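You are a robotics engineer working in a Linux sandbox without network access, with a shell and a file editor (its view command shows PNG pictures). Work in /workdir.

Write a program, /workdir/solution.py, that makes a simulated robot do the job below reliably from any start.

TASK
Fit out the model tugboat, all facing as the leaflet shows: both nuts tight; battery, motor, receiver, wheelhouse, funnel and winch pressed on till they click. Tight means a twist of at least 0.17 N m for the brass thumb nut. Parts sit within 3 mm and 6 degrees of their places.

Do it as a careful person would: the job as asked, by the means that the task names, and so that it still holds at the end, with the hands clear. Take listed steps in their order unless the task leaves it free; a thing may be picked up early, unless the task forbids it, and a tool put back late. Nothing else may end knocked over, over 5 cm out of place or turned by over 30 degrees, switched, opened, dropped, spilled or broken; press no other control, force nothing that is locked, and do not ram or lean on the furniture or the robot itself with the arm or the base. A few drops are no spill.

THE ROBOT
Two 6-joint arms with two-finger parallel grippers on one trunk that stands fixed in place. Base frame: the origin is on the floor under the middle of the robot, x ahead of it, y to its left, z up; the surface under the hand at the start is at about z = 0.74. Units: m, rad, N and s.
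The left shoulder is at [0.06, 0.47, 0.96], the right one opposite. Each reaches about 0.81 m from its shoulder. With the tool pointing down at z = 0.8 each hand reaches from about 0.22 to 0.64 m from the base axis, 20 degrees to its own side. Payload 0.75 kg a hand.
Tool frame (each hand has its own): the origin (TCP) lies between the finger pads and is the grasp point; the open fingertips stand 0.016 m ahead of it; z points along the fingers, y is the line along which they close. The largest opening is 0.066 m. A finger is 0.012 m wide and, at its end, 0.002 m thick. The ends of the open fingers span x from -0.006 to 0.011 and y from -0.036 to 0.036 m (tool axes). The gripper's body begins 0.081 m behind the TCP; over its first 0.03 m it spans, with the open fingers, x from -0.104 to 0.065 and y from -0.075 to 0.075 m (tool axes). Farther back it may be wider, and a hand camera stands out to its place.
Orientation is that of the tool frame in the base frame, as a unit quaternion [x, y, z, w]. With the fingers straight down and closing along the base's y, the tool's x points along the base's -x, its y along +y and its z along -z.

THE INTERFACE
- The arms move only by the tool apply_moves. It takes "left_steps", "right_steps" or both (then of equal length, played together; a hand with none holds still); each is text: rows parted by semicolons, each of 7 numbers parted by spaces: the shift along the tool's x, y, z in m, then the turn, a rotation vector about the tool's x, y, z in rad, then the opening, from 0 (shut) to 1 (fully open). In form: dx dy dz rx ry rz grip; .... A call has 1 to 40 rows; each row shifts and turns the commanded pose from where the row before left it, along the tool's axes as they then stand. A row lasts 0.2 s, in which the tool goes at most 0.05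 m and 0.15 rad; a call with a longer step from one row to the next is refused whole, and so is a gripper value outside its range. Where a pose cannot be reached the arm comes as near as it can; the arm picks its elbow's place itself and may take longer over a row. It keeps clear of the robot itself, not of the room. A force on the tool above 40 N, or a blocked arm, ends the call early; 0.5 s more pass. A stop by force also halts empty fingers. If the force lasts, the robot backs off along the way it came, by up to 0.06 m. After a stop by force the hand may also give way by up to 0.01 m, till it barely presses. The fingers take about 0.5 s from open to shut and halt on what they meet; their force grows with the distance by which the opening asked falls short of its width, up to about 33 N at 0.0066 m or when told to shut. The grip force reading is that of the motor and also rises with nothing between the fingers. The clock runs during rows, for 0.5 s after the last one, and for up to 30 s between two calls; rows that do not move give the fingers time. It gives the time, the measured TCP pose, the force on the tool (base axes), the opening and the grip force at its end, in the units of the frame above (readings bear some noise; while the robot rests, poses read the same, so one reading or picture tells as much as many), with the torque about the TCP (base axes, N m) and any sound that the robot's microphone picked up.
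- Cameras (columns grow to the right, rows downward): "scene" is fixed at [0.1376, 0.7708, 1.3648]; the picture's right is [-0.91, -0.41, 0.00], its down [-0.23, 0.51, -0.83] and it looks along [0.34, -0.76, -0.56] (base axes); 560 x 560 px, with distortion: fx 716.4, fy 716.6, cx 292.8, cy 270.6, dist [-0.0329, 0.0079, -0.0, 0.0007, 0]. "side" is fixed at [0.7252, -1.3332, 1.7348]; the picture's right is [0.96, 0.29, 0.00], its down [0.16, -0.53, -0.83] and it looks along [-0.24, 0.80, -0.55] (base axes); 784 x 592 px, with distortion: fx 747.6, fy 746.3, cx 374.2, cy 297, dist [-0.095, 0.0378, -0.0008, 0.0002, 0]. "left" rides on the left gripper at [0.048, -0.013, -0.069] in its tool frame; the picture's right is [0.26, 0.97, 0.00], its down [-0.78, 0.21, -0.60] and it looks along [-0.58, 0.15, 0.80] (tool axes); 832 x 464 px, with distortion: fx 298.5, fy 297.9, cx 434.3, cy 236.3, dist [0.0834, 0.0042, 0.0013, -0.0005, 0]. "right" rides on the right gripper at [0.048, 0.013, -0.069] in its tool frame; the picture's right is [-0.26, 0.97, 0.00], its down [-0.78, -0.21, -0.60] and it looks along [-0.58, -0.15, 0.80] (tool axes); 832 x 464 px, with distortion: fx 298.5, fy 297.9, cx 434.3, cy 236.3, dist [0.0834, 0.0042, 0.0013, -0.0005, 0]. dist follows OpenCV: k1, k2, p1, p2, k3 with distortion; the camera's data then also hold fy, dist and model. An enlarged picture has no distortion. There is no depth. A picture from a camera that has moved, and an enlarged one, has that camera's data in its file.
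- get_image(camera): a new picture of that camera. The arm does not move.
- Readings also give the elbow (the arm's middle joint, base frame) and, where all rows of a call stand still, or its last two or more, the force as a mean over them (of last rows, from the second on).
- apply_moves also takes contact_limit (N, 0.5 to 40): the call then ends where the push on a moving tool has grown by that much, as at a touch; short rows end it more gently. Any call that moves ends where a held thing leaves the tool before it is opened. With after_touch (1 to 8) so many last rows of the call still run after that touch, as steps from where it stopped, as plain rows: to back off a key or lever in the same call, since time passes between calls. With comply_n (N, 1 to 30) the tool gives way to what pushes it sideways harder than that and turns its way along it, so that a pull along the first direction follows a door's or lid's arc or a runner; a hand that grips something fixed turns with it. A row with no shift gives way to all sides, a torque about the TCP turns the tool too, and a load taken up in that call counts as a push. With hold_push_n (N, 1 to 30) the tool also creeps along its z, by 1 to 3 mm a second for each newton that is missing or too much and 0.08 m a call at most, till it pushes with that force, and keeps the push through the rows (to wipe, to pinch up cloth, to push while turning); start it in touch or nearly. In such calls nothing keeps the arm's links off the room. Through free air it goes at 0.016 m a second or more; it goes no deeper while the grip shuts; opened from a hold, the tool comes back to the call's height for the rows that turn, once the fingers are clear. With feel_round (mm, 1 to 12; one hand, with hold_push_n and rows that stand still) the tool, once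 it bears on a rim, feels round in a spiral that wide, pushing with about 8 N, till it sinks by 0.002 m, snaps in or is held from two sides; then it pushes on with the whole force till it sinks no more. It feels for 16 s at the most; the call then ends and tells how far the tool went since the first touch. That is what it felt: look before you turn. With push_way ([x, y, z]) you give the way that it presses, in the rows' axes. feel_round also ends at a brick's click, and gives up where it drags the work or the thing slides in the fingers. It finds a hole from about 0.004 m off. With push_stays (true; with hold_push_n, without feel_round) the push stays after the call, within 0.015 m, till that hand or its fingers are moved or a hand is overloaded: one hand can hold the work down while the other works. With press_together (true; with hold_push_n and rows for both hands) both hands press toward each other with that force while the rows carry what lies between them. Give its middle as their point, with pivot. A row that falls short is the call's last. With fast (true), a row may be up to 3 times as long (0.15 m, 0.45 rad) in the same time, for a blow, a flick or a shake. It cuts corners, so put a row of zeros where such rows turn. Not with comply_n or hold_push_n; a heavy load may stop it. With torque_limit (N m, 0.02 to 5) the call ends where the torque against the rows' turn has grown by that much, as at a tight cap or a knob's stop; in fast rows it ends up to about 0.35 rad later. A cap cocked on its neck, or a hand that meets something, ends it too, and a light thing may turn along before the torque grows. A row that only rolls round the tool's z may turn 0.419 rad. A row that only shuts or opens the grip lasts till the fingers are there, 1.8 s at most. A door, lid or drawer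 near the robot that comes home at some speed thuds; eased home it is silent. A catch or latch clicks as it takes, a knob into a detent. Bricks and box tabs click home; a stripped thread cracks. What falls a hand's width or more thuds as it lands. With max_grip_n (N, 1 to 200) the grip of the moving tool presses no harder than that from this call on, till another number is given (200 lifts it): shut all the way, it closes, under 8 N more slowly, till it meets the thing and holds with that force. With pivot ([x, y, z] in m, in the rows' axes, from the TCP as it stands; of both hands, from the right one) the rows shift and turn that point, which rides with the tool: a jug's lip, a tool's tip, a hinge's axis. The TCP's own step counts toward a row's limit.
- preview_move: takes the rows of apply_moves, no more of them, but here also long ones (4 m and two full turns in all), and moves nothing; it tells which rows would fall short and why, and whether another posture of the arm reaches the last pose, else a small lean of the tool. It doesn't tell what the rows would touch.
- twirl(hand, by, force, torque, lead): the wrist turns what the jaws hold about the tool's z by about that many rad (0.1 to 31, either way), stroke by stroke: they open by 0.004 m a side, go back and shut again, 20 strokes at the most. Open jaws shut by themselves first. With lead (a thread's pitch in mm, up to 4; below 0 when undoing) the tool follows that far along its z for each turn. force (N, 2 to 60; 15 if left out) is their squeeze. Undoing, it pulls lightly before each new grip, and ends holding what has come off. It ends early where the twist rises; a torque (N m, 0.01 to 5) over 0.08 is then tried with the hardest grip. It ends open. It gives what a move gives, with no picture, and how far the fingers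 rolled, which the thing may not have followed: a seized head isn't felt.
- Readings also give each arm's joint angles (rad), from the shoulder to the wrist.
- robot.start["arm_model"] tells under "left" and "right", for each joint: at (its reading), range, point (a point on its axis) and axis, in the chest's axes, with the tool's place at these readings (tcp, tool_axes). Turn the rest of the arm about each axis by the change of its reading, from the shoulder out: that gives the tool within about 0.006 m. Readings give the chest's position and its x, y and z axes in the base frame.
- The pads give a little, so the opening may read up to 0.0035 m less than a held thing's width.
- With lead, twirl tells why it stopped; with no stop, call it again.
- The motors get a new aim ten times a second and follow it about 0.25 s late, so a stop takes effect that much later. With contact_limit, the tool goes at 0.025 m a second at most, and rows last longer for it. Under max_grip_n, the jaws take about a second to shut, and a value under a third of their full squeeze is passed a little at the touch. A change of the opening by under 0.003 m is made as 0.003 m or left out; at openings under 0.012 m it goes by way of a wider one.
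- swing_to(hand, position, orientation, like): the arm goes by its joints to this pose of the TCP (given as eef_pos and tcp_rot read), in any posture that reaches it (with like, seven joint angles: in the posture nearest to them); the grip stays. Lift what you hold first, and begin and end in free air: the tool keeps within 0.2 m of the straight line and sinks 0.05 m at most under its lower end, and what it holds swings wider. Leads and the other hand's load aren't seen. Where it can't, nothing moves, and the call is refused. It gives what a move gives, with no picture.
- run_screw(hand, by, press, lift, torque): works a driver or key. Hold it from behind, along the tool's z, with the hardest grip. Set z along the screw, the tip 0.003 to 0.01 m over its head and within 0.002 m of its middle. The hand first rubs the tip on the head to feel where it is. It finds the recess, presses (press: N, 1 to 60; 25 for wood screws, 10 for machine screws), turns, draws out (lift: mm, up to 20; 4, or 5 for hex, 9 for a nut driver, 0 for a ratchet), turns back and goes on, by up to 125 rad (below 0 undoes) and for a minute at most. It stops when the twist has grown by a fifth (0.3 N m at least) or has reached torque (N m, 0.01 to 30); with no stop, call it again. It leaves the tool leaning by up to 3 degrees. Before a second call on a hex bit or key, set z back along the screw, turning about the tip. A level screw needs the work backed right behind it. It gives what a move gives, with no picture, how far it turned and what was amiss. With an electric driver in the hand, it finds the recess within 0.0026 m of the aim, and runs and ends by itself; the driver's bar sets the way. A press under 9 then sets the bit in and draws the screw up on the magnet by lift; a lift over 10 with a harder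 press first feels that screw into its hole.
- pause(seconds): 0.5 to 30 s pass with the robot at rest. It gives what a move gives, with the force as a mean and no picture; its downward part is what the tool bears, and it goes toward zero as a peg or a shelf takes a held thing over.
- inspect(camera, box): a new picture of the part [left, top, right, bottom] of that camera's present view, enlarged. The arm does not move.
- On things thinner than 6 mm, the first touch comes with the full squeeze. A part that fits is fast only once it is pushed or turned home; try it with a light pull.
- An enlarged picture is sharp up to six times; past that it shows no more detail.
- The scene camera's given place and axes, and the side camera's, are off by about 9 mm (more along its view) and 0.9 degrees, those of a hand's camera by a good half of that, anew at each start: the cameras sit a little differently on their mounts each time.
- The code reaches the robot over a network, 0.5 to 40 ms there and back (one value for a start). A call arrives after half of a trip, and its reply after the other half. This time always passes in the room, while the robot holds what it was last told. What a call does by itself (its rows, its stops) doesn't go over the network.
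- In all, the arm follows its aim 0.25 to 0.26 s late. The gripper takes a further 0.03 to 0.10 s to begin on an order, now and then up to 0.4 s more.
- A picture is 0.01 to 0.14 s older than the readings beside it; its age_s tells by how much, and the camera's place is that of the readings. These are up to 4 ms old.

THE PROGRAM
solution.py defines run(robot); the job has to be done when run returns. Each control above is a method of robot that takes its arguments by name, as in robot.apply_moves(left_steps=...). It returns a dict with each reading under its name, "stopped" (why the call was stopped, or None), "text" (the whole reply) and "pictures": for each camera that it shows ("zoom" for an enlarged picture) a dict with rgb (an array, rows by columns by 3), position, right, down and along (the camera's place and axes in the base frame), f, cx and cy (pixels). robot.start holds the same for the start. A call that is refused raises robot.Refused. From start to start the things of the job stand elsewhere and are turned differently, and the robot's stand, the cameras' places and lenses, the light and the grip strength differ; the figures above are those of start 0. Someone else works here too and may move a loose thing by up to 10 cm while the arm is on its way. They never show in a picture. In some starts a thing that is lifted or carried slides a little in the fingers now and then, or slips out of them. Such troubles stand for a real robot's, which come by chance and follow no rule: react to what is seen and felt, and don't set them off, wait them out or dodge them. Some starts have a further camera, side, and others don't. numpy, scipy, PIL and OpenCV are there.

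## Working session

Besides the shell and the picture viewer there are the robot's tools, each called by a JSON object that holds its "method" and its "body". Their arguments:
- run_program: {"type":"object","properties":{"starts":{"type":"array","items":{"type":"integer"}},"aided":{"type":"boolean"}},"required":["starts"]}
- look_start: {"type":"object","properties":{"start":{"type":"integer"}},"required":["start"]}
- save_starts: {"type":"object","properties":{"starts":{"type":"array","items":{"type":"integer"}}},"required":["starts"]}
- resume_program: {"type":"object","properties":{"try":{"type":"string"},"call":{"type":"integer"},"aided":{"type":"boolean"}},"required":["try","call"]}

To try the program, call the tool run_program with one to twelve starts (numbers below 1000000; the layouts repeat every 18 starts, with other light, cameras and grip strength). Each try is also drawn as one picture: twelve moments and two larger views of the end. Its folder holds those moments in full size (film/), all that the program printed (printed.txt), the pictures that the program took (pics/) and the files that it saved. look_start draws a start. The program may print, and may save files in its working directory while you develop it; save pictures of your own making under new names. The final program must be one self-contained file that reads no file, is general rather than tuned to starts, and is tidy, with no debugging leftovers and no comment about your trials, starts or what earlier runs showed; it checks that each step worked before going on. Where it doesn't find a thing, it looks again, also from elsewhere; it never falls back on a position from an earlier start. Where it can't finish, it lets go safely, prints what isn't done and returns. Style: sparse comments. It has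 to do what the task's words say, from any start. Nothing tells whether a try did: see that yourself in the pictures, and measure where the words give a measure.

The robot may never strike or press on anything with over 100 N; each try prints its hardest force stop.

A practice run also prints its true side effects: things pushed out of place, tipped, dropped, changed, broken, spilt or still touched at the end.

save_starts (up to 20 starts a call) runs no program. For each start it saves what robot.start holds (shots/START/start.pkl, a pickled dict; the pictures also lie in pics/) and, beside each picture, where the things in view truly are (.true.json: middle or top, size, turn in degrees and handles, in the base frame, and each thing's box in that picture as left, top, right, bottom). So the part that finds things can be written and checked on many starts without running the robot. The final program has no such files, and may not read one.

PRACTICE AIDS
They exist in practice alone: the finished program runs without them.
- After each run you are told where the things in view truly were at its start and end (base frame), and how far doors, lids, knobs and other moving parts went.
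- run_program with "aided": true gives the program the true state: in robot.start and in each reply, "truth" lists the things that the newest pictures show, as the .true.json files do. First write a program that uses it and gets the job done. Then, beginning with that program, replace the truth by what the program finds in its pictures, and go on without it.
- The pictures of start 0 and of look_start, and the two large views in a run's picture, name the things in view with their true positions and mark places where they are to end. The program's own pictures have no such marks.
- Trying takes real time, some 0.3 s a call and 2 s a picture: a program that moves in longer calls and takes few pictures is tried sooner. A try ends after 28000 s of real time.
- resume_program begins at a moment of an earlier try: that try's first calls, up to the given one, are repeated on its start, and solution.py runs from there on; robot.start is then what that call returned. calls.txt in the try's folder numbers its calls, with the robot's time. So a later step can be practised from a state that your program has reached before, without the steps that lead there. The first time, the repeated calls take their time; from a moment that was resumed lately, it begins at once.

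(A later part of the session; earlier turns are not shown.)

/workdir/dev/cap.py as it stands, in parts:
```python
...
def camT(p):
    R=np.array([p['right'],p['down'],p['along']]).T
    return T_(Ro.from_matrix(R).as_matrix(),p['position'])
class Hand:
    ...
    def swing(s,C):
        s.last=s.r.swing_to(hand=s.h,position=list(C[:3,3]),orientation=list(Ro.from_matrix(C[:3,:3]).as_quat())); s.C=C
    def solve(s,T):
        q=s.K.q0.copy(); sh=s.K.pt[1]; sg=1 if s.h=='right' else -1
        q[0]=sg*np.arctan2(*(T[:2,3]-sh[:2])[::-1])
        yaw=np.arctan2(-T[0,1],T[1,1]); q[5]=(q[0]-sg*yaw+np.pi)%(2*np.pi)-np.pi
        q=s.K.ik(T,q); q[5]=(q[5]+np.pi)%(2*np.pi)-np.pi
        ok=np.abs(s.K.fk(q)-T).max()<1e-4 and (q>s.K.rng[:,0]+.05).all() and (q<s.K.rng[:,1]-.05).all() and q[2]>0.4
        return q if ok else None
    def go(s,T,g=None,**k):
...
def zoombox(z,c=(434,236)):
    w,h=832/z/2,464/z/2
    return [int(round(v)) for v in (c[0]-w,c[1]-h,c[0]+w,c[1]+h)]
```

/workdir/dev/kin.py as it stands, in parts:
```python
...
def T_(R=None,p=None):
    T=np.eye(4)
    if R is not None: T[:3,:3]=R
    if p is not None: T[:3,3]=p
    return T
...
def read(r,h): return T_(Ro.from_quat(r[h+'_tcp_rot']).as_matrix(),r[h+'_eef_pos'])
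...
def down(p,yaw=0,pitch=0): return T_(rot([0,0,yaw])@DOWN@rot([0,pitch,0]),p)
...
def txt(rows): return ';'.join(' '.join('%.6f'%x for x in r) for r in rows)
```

View /workdir/v/a.png

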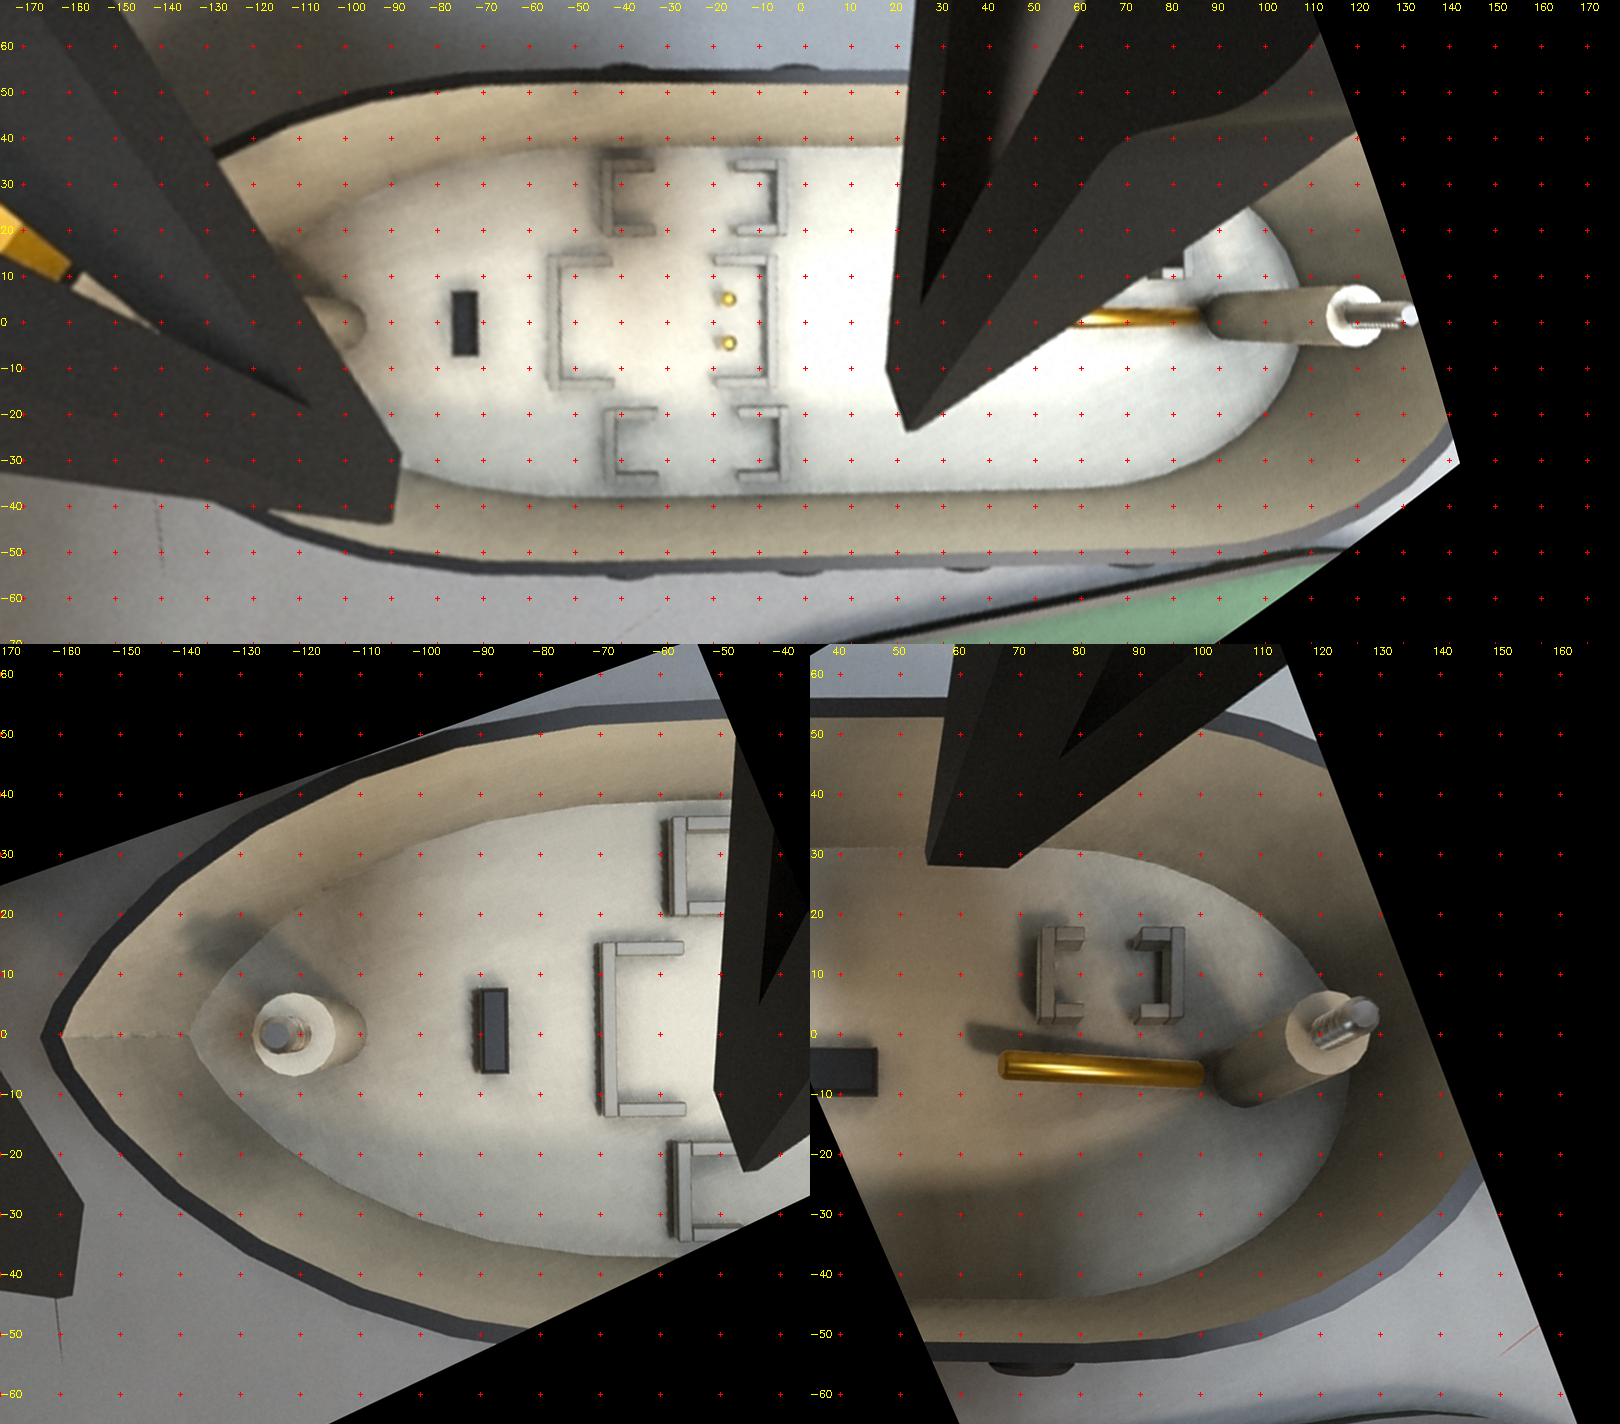

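```bash
cd /workdir; mkdir -p src; cat > src/a_math.py <<'E'
import itertools

import cv2
import numpy as np
from scipy.spatial import ConvexHull
from scipy.spatial.transform import Rotation

MM = 1e-3
DEG = np.pi / 180
UP = np.array([0.0, 0.0, 1.0])


# ---------------------------------------------------------------- poses

def rot(v):
    return cv2.Rodrigues(np.asarray(v, float))[0]


def rotvec(R):
    return Rotation.from_matrix(R).as_rotvec()


def pose(R=None, p=(0, 0, 0)):
    T = np.eye(4)
    if R is not None:
        T[:3, :3] = R
    T[:3, 3] = p
    return T


def shift(x, y, z):
    return pose(None, (x, y, z))


def flat(p, yaw=0.0):
    return pose(rot(UP * yaw), p)


def inv(T):
    return pose(T[:3, :3].T, -T[:3, :3].T @ T[:3, 3])


def apply(T, P):
    return np.asarray(P) @ T[:3, :3].T + T[:3, 3]


def nudge(T, d):
    return T @ pose(rot(d[3:]), d[:3])


def gap(A, B):
    """The shift and turn, in A's axes, that lead from A to B."""
    D = inv(A) @ B
    return np.r_[D[:3, 3], rotvec(D[:3, :3])]


def skew(v):
    return np.array([[0, -v[2], v[1]], [v[2], 0, -v[0]], [-v[1], v[0], 0]])


def adjoint(T):
    """Carries a small motion given in T's axes over to the axes that T is given in."""
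    R = T[:3, :3]
    return np.block([[R, skew(T[:3, 3]) @ R], [np.zeros((3, 3)), R]])


def yaw_of(T):
    return np.arctan2(T[1, 0] - T[0, 1], T[0, 0] + T[1, 1])


def wrap(a):
    return (a + np.pi) % (2 * np.pi) - np.pi


def norm(v):
    return np.linalg.norm(v, axis=-1)


def spread(*sigmas):
    """Covariance of a pose from three deviations in mm and three in degrees."""
    return np.diag(np.square(np.array(sigmas) * [MM, MM, MM, DEG, DEG, DEG]))
E
cat > src/b_model.py <<'E'


# ---------------------------------------------------------------- shapes

def box(x0, x1, y0, y1, z0, z1, bevel=0.0):
    corners = np.array(list(itertools.product((x0, x1), (y0, y1), (z0, z1))), float)
    if not bevel:
        return corners
    inward = np.sign(corners.mean(0) - corners) * bevel
    return np.vstack([corners + inward * (1 - axis) for axis in np.eye(3)])


def circle(centre, r, axis=2, n=24):
    a = np.arange(n) * 2 * np.pi / n
    return np.roll(np.c_[r * np.cos(a), r * np.sin(a), 0 * a], axis + 1, 1) + centre


def lathe(centre, profile, axis=2, n=24):
    return np.vstack([circle(np.eye(3)[axis] * h + centre, r, axis, n) for r, h in profile])


def level(outline, z):
    return np.c_[outline, np.full(len(outline), z)]


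class Model:
    """Convex solids and closed lines drawn on them (given in mm). Blanks only hide things."""

    def __init__(self, solids=(), lines=(), blanks=()):
        planes, first, ends, faces, self.solids = [], [], [], [], []
        count = 0
        for k, points in enumerate([*solids, *blanks]):
            hull = ConvexHull(points * MM)
            eq = hull.equations
            first.append(sum(map(len, planes)))
            planes.append(eq[np.unique(np.round(eq, 6), axis=0, return_index=True)[1]])
            self.solids.append(points * MM)
            if k >= len(solids):
                continue
            for f, side in itertools.product(range(len(eq)), range(3)):
                g = hull.neighbors[f, side]
                if f < g and eq[f, :3] @ eq[g, :3] < 0.9995:
                    ends.append(np.delete(hull.simplices[f], side) + count)
                    faces.append((eq[f, :3], eq[g, :3]))
            count += len(points)
        for line in lines:
            n = len(line)
            for i in range(n if n > 2 else 1):
                ends.append((count + i, count + (i + 1) % n))
                faces.append(np.zeros((2, 3)))
            count += n
        self.points = np.vstack([*solids, *lines, np.zeros((0, 3))]) * MM
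        self.ends = np.array(ends, int).reshape(-1, 2)
        self.faces = np.array(faces).reshape(-1, 2, 3)
        self.smooth = (self.faces[:, 0] * self.faces[:, 1]).sum(1) > 0.8
        self.planes = np.vstack(planes).astype(np.float32)
        self.first = np.array(first)
        self.owner = np.repeat(np.arange(len(first)), list(map(len, planes)))
        self.low = np.array([s.min(0) for s in self.solids])
        self.high = np.array([s.max(0) for s in self.solids])

    def entry(self, eye, P, skin=0.0):
        """How far along the way from eye to each of P (0 to 1, or more) the model is first met."""
        best = np.full(len(P), np.inf)
        way = P - eye
        with np.errstate(divide='ignore', invalid='ignore'):
            a = (self.low[:, None] - skin - eye) / way
            b = (self.high[:, None] + skin - eye) / way
            near = np.minimum(a, b).max(2) <= np.maximum(a, b).min(2)
            for k in np.flatnonzero(near.any(1)):
                rays = np.flatnonzero(near[k])
                planes = self.planes[self.owner == k]
                slope = way[rays] @ planes[:, :3].T
                t = (skin - planes[:, :3] @ eye - planes[:, 3]) / slope
                enter = np.where(slope < 0, t, 0).max(1)
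                leave = np.where(slope >= 0, t, np.inf).min(1)
                best[rays] = np.minimum(best[rays], np.where(enter < leave, enter, np.inf))
        return best

    def distance(self, P):
        """A lower bound of each point's distance from the model; below 0 inside it."""
        d = P.astype(np.float32) @ self.planes[:, :3].T + self.planes[:, 3]
        boxes = norm(np.maximum(np.maximum(self.low - P[:, None], P[:, None] - self.high), 0))
        d = np.maximum.reduceat(d, self.first, axis=1)
        return np.where(boxes > 0, np.maximum(d, boxes), d).min(1)


# ---------------------------------------------------------------- pictures

class View:
    def __init__(self, picture):
        self.rgb = np.ascontiguousarray(picture['rgb'])
        self.size = np.array(self.rgb.shape[1::-1])
        self.focal = np.array([picture['f'], picture.get('fy', picture['f'])])
        self.centre = np.array([picture['cx'], picture['cy']]) - 0.5
        self.dist = np.array(picture.get('dist', np.zeros(5)), float)
        axes = np.array([picture['right'], picture['down'], picture['along']]).T
        self.given = pose(Rotation.from_matrix(axes).as_matrix(), picture['position'])
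        self.tone = np.log(self.rgb.astype(np.float32) + 24)
        self.blurs, self.fields = {}, {}

    def project(self, X):
        z = np.maximum(X[..., 2], 1e-3)
        x, y = np.clip(X[..., 0] / z, -3, 3), np.clip(X[..., 1] / z, -3, 3)
        k1, k2, p1, p2, k3 = self.dist
        r = x * x + y * y
        g = 1 + r * (k1 + r * (k2 + r * k3))
        uv = np.stack([x * g + 2 * p1 * x * y + p2 * (r + 2 * x * x),
                       y * g + 2 * p2 * x * y + p1 * (r + 2 * y * y)], -1)
        return uv * self.focal + self.centre

    def rays(self, uv):
        uv = (np.asarray(uv, float).reshape(-1, 1, 2) - self.centre) / self.focal
        xy = cv2.undistortPoints(uv, np.eye(3), self.dist)[:, 0]
        return np.c_[xy, np.ones(len(xy))]

    def inside(self, uv, border=3):
        return ((uv > border) & (uv < self.size - 1 - border)).all(-1)

    def blurred(self, sigma):
        if sigma not in self.blurs:
            self.blurs[sigma] = cv2.GaussianBlur(self.tone, (0, 0), sigma)
        return self.blurs[sigma]

    def field(self, sigma):
        """Edges as vectors of doubled angle, of length near 1 where they are distinct."""
        if 0 not in self.fields:
            tone = self.blurred(1.2)
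            gx = cv2.Sobel(tone, cv2.CV_32F, 1, 0, scale=1 / 8)
            gy = cv2.Sobel(tone, cv2.CV_32F, 0, 1, scale=1 / 8)
            xx, yy, xy = (gx * gx).sum(2), (gy * gy).sum(2), (gx * gy).sum(2)
            self.fields[0] = np.dstack([xx - yy, 2 * xy]) / (xx + yy + 0.035 ** 2)[..., None]
        if sigma not in self.fields:
            self.fields[sigma] = cv2.GaussianBlur(self.fields[0], (0, 0), sigma) * max(1, sigma / 1.6)
        return self.fields[sigma]


def sample(image, uv):
    """Values of an image at points of any array shape."""
    flat_uv = uv.reshape(-1, 2).astype(np.float32)
    padded = np.resize(flat_uv, (len(flat_uv) // 512 + 1, 512, 2))
    out = cv2.remap(image, padded, None, cv2.INTER_LINEAR, borderMode=cv2.BORDER_REPLICATE)
    return out.reshape(-1, *image.shape[2:])[:len(flat_uv)].reshape(*uv.shape[:-1], *image.shape[2:])


class Outline:
    """Points along a model's edges that a view shows. T is the model's pose in the camera's axes;
    others are (model, pose) pairs that may hide them."""

    def __init__(self, model, view, T, others=(), pitch=6.0, border=3):
        self.view = view
        eye = inv(T)[:3, 3]
        a, b = model.points[model.ends[:, 0]], model.points[model.ends[:, 1]]
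        facing = np.einsum('efk,ek->ef', model.faces, eye - a) >= 0
        shown = np.where(model.smooth, facing[:, 0] != facing[:, 1], facing.any(1))
        length = norm(view.project(apply(T, a)) - view.project(apply(T, b)))
        total = np.cumsum(np.minimum(length, 3000) * shown / pitch)
        marks = np.arange(0.5, total[-1])
        edge = np.searchsorted(total, marks)
        t = (total[edge] - marks) / np.diff(total, prepend=0)[edge]
        P = b[edge] + (a - b)[edge] * t[:, None]
        X = apply(T, P)
        keep = np.flatnonzero(view.inside(view.project(X), border) & (X[:, 2] > 0.02))
        keep = keep[model.entry(eye, P[keep], -0.05 * MM) > 1 - 0.3 * MM / X[keep, 2]]
        for other, S in others:
            S = inv(S)
            keep = keep[other.entry(S[:3, 3], apply(S, X[keep]), getattr(other, 'skin', 0)) > 1 - 0.5 * MM / X[keep, 2]]
        self.edge, self.t, self.P = edge[keep], t[keep], P[keep]
        self.along = ((b - a) / norm(b - a)[:, None])[self.edge]

    def place(self, T):
        uv = self.view.project(apply(T, self.P))
        d = self.view.project(apply(T, self.P + self.along * 1e-4)) - uv
        d /= norm(d)[:, None] + 1e-12
        return uv, d[:, ::-1] * [1, -1]

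    def slopes(self, T, uv, normal):
        """Pixels that each point moves across its edge for a shift along the model's axes."""
        steps = self.view.project(apply(T, self.P[:, None] + np.eye(3) * 1e-5)) - uv[:, None]
        return np.einsum('nak,nk->na', steps, normal) / 1e-5

    def measure(self, uv, normal, reach):
        """Offsets and strengths of the edges found across each point."""
        step = max(1.0, reach / 12)
        s = np.arange(-np.ceil(reach / step) - 2, np.ceil(reach / step) + 3) * step
        tangent = normal[:, ::-1] * [1, -1]
        grid = (uv[:, None, None] + s[:, None, None] * normal[:, None, None]
                + np.array([-2.0, 0, 2.0])[:, None] * tangent[:, None, None])
        profile = sample(self.view.blurred(0.8 if step < 1.5 else 1.6), grid).mean(2)
        g = norm(profile[:, 2:] - profile[:, :-2])
        g *= self.view.inside(grid[:, 1:-1, 1], 1)
        left, mid, right = g[:, :-2], g[:, 1:-1], g[:, 2:]
        peak = (mid > left) & (mid >= right)
        offset = s[2:-2] + step * np.where(peak, (left - right) / (2 * (left + right - 2 * mid) - 1e-9), 0)
        return offset, peak * mid ** 2 / (mid ** 2 + 0.09 ** 2)


def associate(offset, strength, moved, sigma):
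    """Residual and weight of each point, from the likeliest of its edges."""
    r = offset - moved[:, None]
    likely = strength / (1 + (r / sigma) ** 2) ** 2
    best = likely.argmax(1)[:, None]
    return np.take_along_axis(r, best, 1)[:, 0], np.take_along_axis(likely, best, 1)[:, 0]


class Fit:
    def __init__(self, T, info, support, count):
        self.T, self.info, self.support, self.count = T, info, support, count


def fit(model, views, T, cov, others=(), reaches=(12, 6, 3), prior=None):
    """Settles a model on the edges in views taken from one place."""
    prior = T if prior is None else prior
    stiffness = np.linalg.inv(cov)
    info, support, count = np.zeros((6, 6)), 0.0, 0
    for reach in reaches:
        J, offset, strength = [], [], []
        for view in views:
            line = Outline(model, view, T, others)
            if len(line.P) < 4:
                continue
            uv, normal = line.place(T)
            g = line.slopes(T, uv, normal)
            J.append(np.c_[g, np.cross(line.P, g)])
            o, s = line.measure(uv, normal, reach)
            offset.append(o)
            strength.append(s)
        if not J:
            return Fit(T, np.zeros((6, 6)), 0.0, 0)
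        J, offset, strength = np.vstack(J), np.vstack(offset), np.vstack(strength)
        d, away = np.zeros(6), gap(prior, T)
        for sigma in np.geomspace(reach * 0.7, max(reach * 0.25, 0.9), 8):
            r, w = associate(offset, strength, J @ d, sigma)
            scale = 1 / (8 * max(sigma, 1.0) ** 2)
            info = scale * (J.T * w) @ J
            d += np.linalg.solve(info + stiffness, scale * (J.T * w) @ r - stiffness @ (away + d))
        T = nudge(T, d)
        support, count = associate(offset, strength, J @ d, 2.0)[1].mean(), len(J)
    return Fit(T, info, support, count)


def slide(model, view, T, radius, others=(), turns=(0,), scales=(1,), sigma=2.5, keep=3):
    """The best places for a model's outline as the camera swivels and rolls: (score, pose) pairs."""
    line = Outline(model, view, T, others, pitch=7.0, border=-radius / 2)
    if len(line.P) < 6:
        return []
    pick = np.unique(np.linspace(0, len(line.P) - 1, 260).astype(int))
    line.P, line.along = line.P[pick], line.along[pick]
    middle = apply(T, line.P).mean(0)
    sight = middle / norm(middle)
    step = max(1, int(sigma))
    ticks = np.arange(-(int(radius) // step), int(radius) // step + 1) * step
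    pad = int(2 * radius) + 40
    field = cv2.copyMakeBorder(view.field(sigma), pad, pad, pad, pad, cv2.BORDER_CONSTANT)
    found = []
    for turn, scale in itertools.product(turns, scales):
        S = pose(rot(sight * turn), middle * (scale - 1)) @ T
        uv, n = line.place(S)
        doubled = np.c_[n[:, 0] ** 2 - n[:, 1] ** 2, 2 * n[:, 0] * n[:, 1]].astype(np.float32)
        corner = np.clip(np.round(uv).astype(int) + pad + ticks[0], 0, view.size + 2 * pad - 2 * ticks[-1] - 1)
        span = 2 * ticks[-1] + 1
        score = sum(field[v:v + span:step, u:u + span:step] @ w for (u, v), w in zip(corner, doubled)) / len(uv)
        peaks = np.argwhere(score >= cv2.dilate(score, np.ones((5, 5))))
        for i, j in peaks[np.argsort(-score[tuple(peaks.T)])[:keep]]:
            aim = view.rays(view.project(middle) + [ticks[j], ticks[i]])[0]
            found.append((score[i, j], pose(rot(np.cross(sight, aim / norm(aim)))) @ S))
    return sorted(found, key=lambda f: -f[0])[:keep]
E
cat > dev/lib.py <<'E'
import glob,pickle,sys,time
for _f in sorted(glob.glob('/workdir/src/[a-y]_*.py')): exec(compile(open(_f).read(),_f,'exec'),globals())
from plot import panel,grid
def overlay(view,items,others=(),pitch=3,sc=1):
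    im=cv2.resize(view.rgb[:,:,::-1].copy(),None,fx=sc,fy=sc,interpolation=cv2.INTER_CUBIC)
    for k,(m,T) in enumerate(items):
        if not len(m.ends): continue
        o=Outline(m,view,T,list(others)+[x for j,x in enumerate(items) if j!=k],pitch=pitch)
        for u in (o.place(T)[0]+0.5)*sc-0.5:
            cv2.circle(im,(int(u[0]*16),int(u[1]*16)),8,[(0,255,0),(255,0,255),(0,255,255),(255,255,0)][k%4],-1,cv2.LINE_AA,4)
    return im
def lab(im,t):
    cv2.putText(im,str(t),(5,15),0,0.5,(0,0,0),3); cv2.putText(im,str(t),(5,15),0,0.5,(0,255,255)); return im
def fm(d): return np.round(np.asarray(d)/[MM,MM,MM,DEG,DEG,DEG],2)
np.set_printoptions(suppress=True,linewidth=200)
def param_fit(build,p0,shots,sig=None,reaches=(6,4,3,3,2,2),cov=None,fixed=(),others=lambda s:s.get('others',())):
    """shots: dicts with views, T (model in camera). Refines p0 and each T."""
    p=dict(p0); keys=[k for k in p if k not in fixed]; sig=sig or {}
    pts=lambda p:np.vstack([*build(p)[0],*build(p)[1]])*MM
    for it,reach in enumerate(reaches):
        m=Model(*build(p)); V=pts(p)
        dV=np.stack([(pts({**p,k:p[k]+0.01})-V)/0.01 for k in keys],-1)
        data=[]
        for si,s in enumerate(shots):
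            for v in s['views']:
                o=Outline(m,v,s['T'],others(s),pitch=5)
                if len(o.P)<4: continue
                uv,n=o.place(s['T']); g=o.slopes(s['T'],uv,n)
                e=m.ends[o.edge]; dP=dV[e[:,1]]*(1-o.t)[:,None,None]+dV[e[:,0]]*o.t[:,None,None]
                data.append((si,np.c_[np.einsum('na,nak->nk',g,dP),g,np.cross(o.P,g)],*o.measure(uv,n,reach)))
        K=len(keys); N=K+6*len(shots); d=np.zeros(N)
        for sg in np.geomspace(reach*.7,max(reach*.25,.8),5):
            A=np.zeros((N,N)); b=np.zeros(N); sup=[]
            for si,J,of,st in data:
                ix=np.r_[:K,K+6*si:K+6*si+6]; r,w=associate(of,st,J@d[ix],sg); sup.append(w.mean()); w=w/(8*sg*sg)
                A[np.ix_(ix,ix)]+=(J.T*w)@J; b[ix]+=(J.T*w)@r
            for i,k in enumerate(keys):
                A[i,i]+=1/sig.get(k,1.5)**2; b[i]-=(p[k]+d[i]-p0[k])/sig.get(k,1.5)**2
            for si,s in enumerate(shots):
                ix=np.r_[K+6*si:K+6*si+6]; S=np.linalg.inv(cov if cov is not None else spread(10,10,10,3,3,3)); A[np.ix_(ix,ix)]+=S; b[ix]-=S@d[ix]
            d+=np.linalg.solve(A,b)
        for i,k in enumerate(keys): p[k]+=d[i]
        for si,s in enumerate(shots): s['T']=nudge(s['T'],d[K+6*si:K+6*si+6])
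    sd=np.sqrt(np.diag(np.linalg.inv(A)))
    print('support %.3f'%np.mean(sup),', '.join('%s=%.2f'%(k,p[k])+('(%.1f)'%sd[i] if sd[i]>.25 else '') for i,k in enumerate(keys)))
    return p
E
cat > dev/hullfit.py <<'E'
from lib import *
BOW=[(-163,0),(-160.5,6.3),(-153.5,15.5),(-143,26.3),(-129,36),(-112,45),(-94,51),(-73,54),(-52,55)]
STERN=[(85,55),(103.5,53.5),(120,48.5),(134,41),(146,30),(154,17),(158,0)]
p0=dict(rim=82,wall=3,floor=42,post=121,postr=7,posth=82,stud=96,studr=3,studc=.7,
 bx=-36,bl=27.7,bw=15.5,bh=46,bt=2.4,barm=14,lx=-27,ly=32.7,ll=22.5,lw=7.5,lh=46,larm=11,
 sx=92.5,sy=21,sl=12,sw=7,sh=48,sarm=6.5,kx=-87.5,kl=2.6,kw=8.6,kh=48,kc=.4,mx=36,ml=8.3,mw=4.5,mh=48,
 px=-17.8,py=5.8,pr=2,ph=50,pc=.6,fl=0.0)
for i,(x,y) in enumerate(BOW+STERN): p0['x%d'%i]=x; p0['y%d'%i]=y
def outline(p):
    n=len(BOW+STERN); h=np.array([(p['x%d'%i],p['y%d'%i]) for i in range(n)]); h[0,1]=h[-1,1]=0
    return np.vstack([h,h[-2:0:-1]*[1,-1]])
def inset(o,d):
    t=np.roll(o,-1,0)-o; t/=norm(t)[:,None]; n=t[:,::-1]*[1,-1]; m=n+np.roll(n,1,0)
    return o+d*m/norm(m)[:,None]
def frame(x,y,l,w,z0,z1,t,arm):
    out=[]
    for s in(-1,1):
        out.append(box(x+s*l,x+s*(l+t),y-w-t,y+w+t,z0,z1))
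        for r in(-1,1): out.append(box(x+s*(l-arm),x+s*l,y+r*w,y+r*(w+t),z0,z1))
    return out
def key(x,l,w,z0,z1,c): return np.vstack([box(x-l,x+l,-w,w,z0,z1-c),box(x-l+c,x+l-c,-w+c,w-c,z1,z1)[::2]])
def build(p):
    g=type('P',(),p); o=outline(p); i=inset(o,g.wall); F=g.floor
    S=frame(g.bx,0,g.bl,g.bw,F,g.bh,g.bt,g.barm)+frame(g.sx,g.sy,g.sl,g.sw,F,g.sh,g.bt,g.sarm)
    for s in(-1,1):
        S+=frame(g.lx,s*g.ly,g.ll,g.lw,F,g.lh,g.bt,g.larm)
        S+=[lathe((s*g.post,0,0),[(g.postr,F),(g.postr,g.posth)]),lathe((s*g.post,0,0),[(g.studr,g.posth),(g.studr,g.stud-g.studc),(g.studr-g.studc,g.stud)])]
        S+=[lathe((g.px,s*g.py,0),[(g.pr,F),(g.pr,g.ph-g.pc),(g.pr-g.pc,g.ph)],n=12)]
    S+=[key(g.kx,g.kl,g.kw,F,g.kh,g.kc),key(g.mx,g.ml,g.mw,F,g.mh,g.kc)]
    lo=inset(o,g.wall+g.fl)
    L=[level(o,g.rim),level(i,g.rim),level(lo,F)]
    B=[]
    for k in range(len(o)):
        ix=[k-1,k]; B.append(np.vstack([level(o[ix],g.rim),level(i[ix],g.rim),level(inset(o,g.fl)[ix],F-5),level(lo[ix],F-5)]))
    B.append(np.array([(x+a,b,z+c) for x,z in((62,54),(112,43)) for a,b,c in box(-1,1,-3,3,-3,3)]))
    return S,L,B
if __name__=='__main__':
    log=pickle.load(open('runs/005_start8/log.pkl','rb')); Ts=pickle.load(open('v/Ts.pkl','rb'))
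    shots=[dict(views=[View(log[i]['pic'])],T=inv(T),i=i) for i,T in Ts.items()]
    t=time.time(); m=Model(*build(p0)); print(time.time()-t,len(m.ends),len(m.planes))
    for s in shots:
        t=time.time(); f=fit(m,s['views'],s['T'],spread(5,5,5,2,2,2),reaches=(20,12,6)); print(s['i'],time.time()-t,f.support,f.count); s['T']=f.T
    p=param_fit(build,p0,shots,fixed=('post',),reaches=(8,8,6,6,4,4,3,3))
    pickle.dump((p,{s['i']:s['T'] for s in shots}),open('v/hull.pkl','wb'))
    m=Model(*build(p))
    cv2.imwrite('v/a.png',grid([lab(overlay(s['views'][0],[(m,s['T'])]),s['i']) for s in shots if s['i'] in(1,3,5,17,19,21)],2))
E
PYTHONPATH=dev python3 dev/hullfit.py
```

```text
Traceback (most recent call last):
  File "/workdir/dev/hullfit.py", line 1, in <module>
    from lib import *
  File "/workdir/dev/lib.py", line 2, in <module>
    for _f in sorted(glob.glob('/workdir/src/[a-y]_*.py')): exec(compile(open(_f).read(),_f,'exec'),globals())
                                                            ~~~~^^^^^^^^^^^^^^^^^^^^^^^^^^^^^^^^^^^^^^^^^^^^^^
  File "/workdir/src/a_math.py", line 3, in <module>
    import cv2
ModuleNotFoundError: No module named 'cv2'
```

View /workdir/v/a.png

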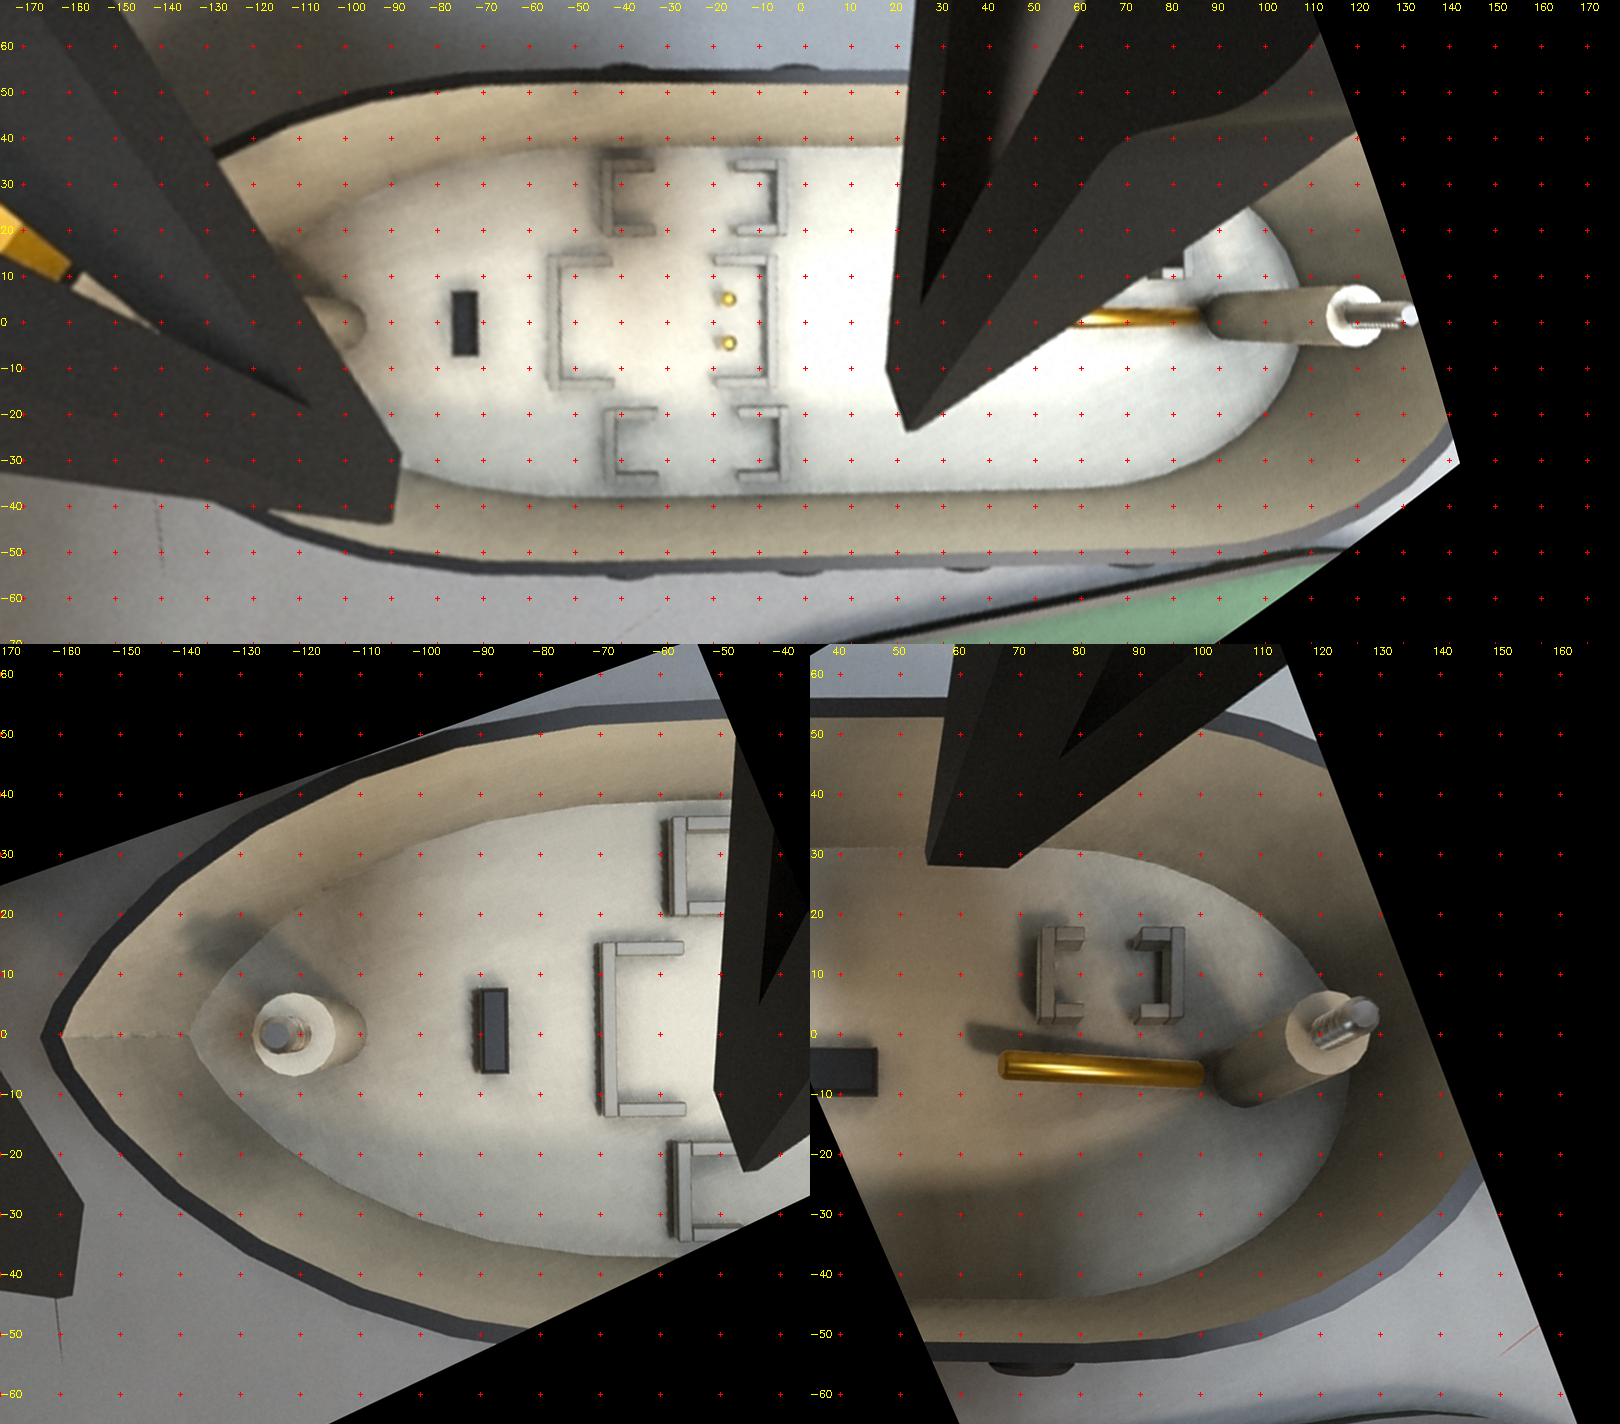

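```bash
cd /workdir; python3 dev/hullfit.py
```

```text
0.021153926849365234 922 556
1 0.08576822280883789 0.4702714963521837 1106
3 0.08889150619506836 0.41067067436739413 1390
5 0.06385183334350586 0.24263076766681763 947
7 0.09160423278808594 0.3192025966726051 1235
13 0.07710790634155273 0.5336684790805212 967
17 0.0961916446685791 0.35159624029808817 1235
19 0.07302689552307129 0.35757868948631655 882
21 0.0705556869506836 0.36485632948067376 858
23 0.08015942573547363 0.2932343567047435 1050
support 0.327 rim=83.13(0.5), wall=3.27, floor=40.89(0.5), postr=6.92, posth=83.05(0.5), stud=96.78(0.5), studr=2.93, studc=0.94, bx=-36.49, bl=27.78, bw=14.79, bh=45.40(0.5), bt=2.68, barm=14.01, lx=-27.94, ly=33.16, ll=22.19, lw=7.41, lh=44.58(0.5), larm=11.26, sx=91.77, sy=20.84, sl=11.74, sw=7.74, sh=49.19(0.5), sarm=6.01, kx=-88.25, kl=2.57, kw=8.58, kh=47.32(0.5), kc=0.01, mx=34.98, ml=7.87, mw=4.04, mh=48.10(0.5), px=-18.99, py=5.75, pr=1.65, ph=49.57(0.5), pc=0.59, fl=-0.35, x0=-163.18(0.3), y0=0.00(1.5), x1=-160.70(0.5), y1=6.25(0.7), x2=-153.96(0.6), y2=15.72(0.7), x3=-142.85(0.6), y3=26.74(0.5), x4=-129.13(0.7), y4=36.51(0.4), x5=-111.94(0.7), y5=45.07(0.3), x6=-94.51(0.8), y6=50.56, x7=-72.92(1.0), y7=54.06, x8=-51.66(1.4), y8=55.03, x9=84.95(0.8), y9=55.77, x10=103.51(0.7), y10=53.71, x11=119.85(0.9), y11=47.92(0.4), x12=133.40(0.8), y12=40.03(0.6), x13=144.87(0.5), y13=29.05(0.7), x14=151.69(0.5), y14=16.38(1.1), x15=157.15(0.6), y15=0.00(1.5)
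```

```bash
cd /workdir; cat > solution.py <<'E'
import sys; sys.path.insert(0,'/workdir/dev')
from cap import *
from sfm import project
def run(robot):
    L=Hand(robot,'left'); R=Hand(robot,'right'); log=[]
    tr={}
    for t in robot.start['truth']: tr.setdefault(t['name'].split()[-1],t)
    R.go(down([0.3,-0.3,1.0]))
    def rec(H,name,P,yaw,pitch,z,p):
        r=dict(H.last); r.pop('pictures')
        log.append(dict(name=name,hand=H.h,P=P,yaw=yaw,pitch=pitch,z=z,pic=p,r=r,C=H.C))
    def shot(H,name,P,d,yaw,pitch,zs):
        T=H.view(P,d,yaw,pitch)
        if H.solve(T) is None: return
        H.go(T)
        for z in zs:
            rec(H,name,P,yaw,pitch,z,robot.get_image(camera=H.h)['pictures'][H.h] if z==1 else robot.inspect(camera=H.h,box=zoombox(z))['pictures']['zoom'])
    for H,names in((L,('receiver','pack','wheelhouse')),(R,('servo','bar','nut','winch'))):
        for n in names:
            for yaw,pitch in((0,35),(-60,0),(0,-8),(60,0),(110 if H is L else -110,0),(-150 if H is L else 150,0),(180 if H is R else -180,-8)):
                shot(H,n,tr[n]['centre'],0.2,yaw,pitch,(5.5,))
        H.go(down([0.3,0.3 if H is L else -0.3,1.0]))
    for H,n in((L,'motor'),(R,'funnel')):
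        for yaw,pitch in((-60,-10),(0,-15),(-30,-15),(30,-15),(60,-15),(-90,-15),(90,-15)):
            shot(H,n,tr[n]['centre'],0.22,yaw,pitch,(5.5,))
        H.go(down([0.3,0.3 if H is L else -0.3,1.0]))
    sc=robot.start['pictures']['scene']; S=camT(sc)
    P=np.array([0.47,0.25,1.0]); d=P-S[:3,3]; d/=np.linalg.norm(d); z=np.cross([0,0,1],d); z/=np.linalg.norm(z)
    for roll in(0,90,180,-90):
        x=rot(z*np.radians(roll))@d
        try: L.swing(T_(np.array([x,np.cross(z,x),z]).T,P))
        except robot.Refused as e: print(roll,e); continue
        for g in((1,0) if roll%180==0 else (1,)):
            L.last=robot.apply_moves(left_steps=txt([[0]*6+[g]]*4))
            for back,w in((0.03,50),(0.10,120)):
                u=project(sc,S,read(L.last,'left')[:3,3]-z*back)
                rec(L,'grip',P,roll,g,w,robot.inspect(camera='scene',box=[int(u[0]-w),int(u[1]-w),int(u[0]+w),int(u[1]+w)])['pictures']['zoom'])
    for H in (L,R):
        H.swing(down([0.4,0.33 if H is L else -0.2,0.86],0,0))
        for g in(1,.7,.45,.2,0):
            H.last=robot.apply_moves(**{H.h+'_steps':txt([[0]*6+[g]]*4)})
            rec(H,'own',None,0,g,1,robot.get_image(camera=H.h)['pictures'][H.h])
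            rec(H,'own',None,0,g,2.6,robot.inspect(camera=H.h,box=zoombox(2.6))['pictures']['zoom'])
    pickle.dump(log,open('log.pkl','wb'))
    print([(i,l['name']) for i,l in enumerate(log)])
E
```

```text
(no output)
```

{"method": "run_program", "body": {"starts": [8], "aided": true}}

```text
start 8: the program ran to its end; ended at 204 s after 145 calls; force stops 0; side effects: none; picture: runs/006_start8/film.png
truly, at the start (base frame, m): open tugboat hull middle [0.476, 0.198, 0.788], turned -97.0 degrees; green tugboat deck middle [0.314, 0.127, 0.754], turned -88.0 degrees; blue rudder servo middle [0.34, -0.093, 0.754], turned 9.0 degrees; ballast bar middle [0.455, 0.001, 0.748], turned 14.0 degrees; ballast bar middle [0.35, -0.176, 0.748], turned 59.0 degrees; yellow battery pack middle [0.55, 0.413, 0.754], turned -42.0 degrees; drive motor middle [0.611, 0.062, 0.755], turned 175.0 degrees; red radio receiver middle [0.362, 0.418, 0.748], turned 43.0 degrees; brass thumb nut middle [0.435, -0.104, 0.748], turned -127.0 degrees; brass thumb nut middle [0.59, -0.18, 0.748], turned -145.0 degrees; white wheelhouse middle [0.294, 0.348, 0.762], turned 66.0 degrees; orange funnel middle [0.62, -0.02, 0.761], turned -111.0 degrees; towing winch middle [0.445, -0.049, 0.753], turned -57.0 degrees; capstan drum middle [0.443, -0.29, 0.778], turned -90.0 degrees; planked capstan base middle [0.453, -0.45, 0.798], turned -90.0 degrees; brass crown nut middle [0.313, -0.48, 0.748], turned 90.0 degrees
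truly, at the end (base frame, m): open tugboat hull middle [0.496, 0.138, 0.788], turned -65.0 degrees; green tugboat deck middle [0.314, 0.127, 0.754], turned -87.0 degrees; blue rudder servo middle [0.34, -0.093, 0.754], turned 9.0 degrees; ballast bar middle [0.471, -0.05, 0.748], turned -19.0 degrees; ballast bar middle [0.35, -0.176, 0.748], turned 59.0 degrees; yellow battery pack middle [0.55, 0.413, 0.754], turned -42.0 degrees; drive motor middle [0.613, 0.063, 0.755], turned 175.0 degrees; red radio receiver middle [0.362, 0.418, 0.748], turned 43.0 degrees; brass thumb nut middle [0.435, -0.104, 0.748], turned -127.0 degrees; brass thumb nut middle [0.59, -0.18, 0.748], turned -145.0 degrees; white wheelhouse middle [0.294, 0.348, 0.762], turned 66.0 degrees; orange funnel middle [0.62, -0.02, 0.761], turned -111.0 degrees; towing winch middle [0.444, -0.063, 0.753], turned -86.0 degrees; capstan drum middle [0.443, -0.29, 0.778], turned -90.0 degrees; planked capstan base middle [0.453, -0.45, 0.798], turned -90.0 degrees; brass crown nut middle [0.313, -0.48, 0.748], turned 90.0 degrees
[(0, 'receiver'), (1, 'receiver'), (2, 'receiver'), (3, 'receiver'), (4, 'receiver'), (5, 'receiver'), (6, 'pack'), (7, 'pack'), (8, 'pack'), (9, 'pack'), (10, 'pack'), (11, 'wheelhouse'), (12, 'wheelhouse'), (13, 'wheelhouse'), (14, 'wheelhouse'), (15, 'wheelhouse'), (16, 'wheelhouse'), (17, 'wheelhouse'), (18, 'servo'), (19, 'servo'), (20, 'servo'), (21, 'servo'), (22, 'servo'), (23, 'servo'), (24, 'servo'), (25, 'bar'), (26, 'bar'), (27, 'nut'), (28, 'nut'), (29, 'nut'), (30, 'nut'), (31, 'nut'), (32, 'nut'), (33, 'winch'), (34, 'winch'), (35, 'winch'), (36, 'motor'), (37, 'motor'), (38, 'motor'), (39, 'motor'), (40, 'funnel'), (41, 'funnel'), (42, 'grip'), (43, 'grip'),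 (44, 'grip'), (45, 'grip'), (46, 'grip'), (47, 'grip'), (48, 'grip'), (49, 'grip'), (50, 'grip'), (51, 'grip'), (52, 'grip'), (53, 'grip'), (54, 'own'), (55, 'own'), (56, 'own'), (57, 'own'), (58, 'own'), (59, 'own'), (60, 'own'), (61, 'own'), (62, 'own'), (63, 'own'), (64, 'own'), (65, 'own'), (66, 'own'), (67, 'own'), (68, 'own'), (69, 'own'), (70, 'own'), (71, 'own'), (72, 'own'), (73, 'own')]
```

```bash
cd /workdir; cat > a2.py <<'E'
import sys; sys.path.insert(0,'dev')
from plot import *; import pickle
log=pickle.load(open(sys.argv[1],'rb'))
sel=eval(sys.argv[2]); sc=float(sys.argv[3]) if len(sys.argv)>3 else 1; n=int(sys.argv[4]) if len(sys.argv)>4 else 2
crop=int(sys.argv[5]) if len(sys.argv)>5 else 0
ims=[]
for i in sel:
    l=log[i]; im=l['pic']['rgb'][:,:,::-1]
    if crop: im=im[:,crop:-crop]
    im=cv2.resize(im.copy(),None,fx=sc,fy=sc,interpolation=cv2.INTER_AREA)
    cv2.putText(im,f"{i} {l['name']} {l['yaw']:.0f} {l['pitch']}",(5,15),0,0.5,(0,255,0)); ims.append(im)
cv2.imwrite('v/a.png',grid(ims,n))
E
python3 a2.py runs/006_start8/log.pkl "[0,1,3,6,7,8,9,10,11,12,13,14,15,17,18,19,20,21,22,23]" 0.6 5 120
```

```text
(no output)
```

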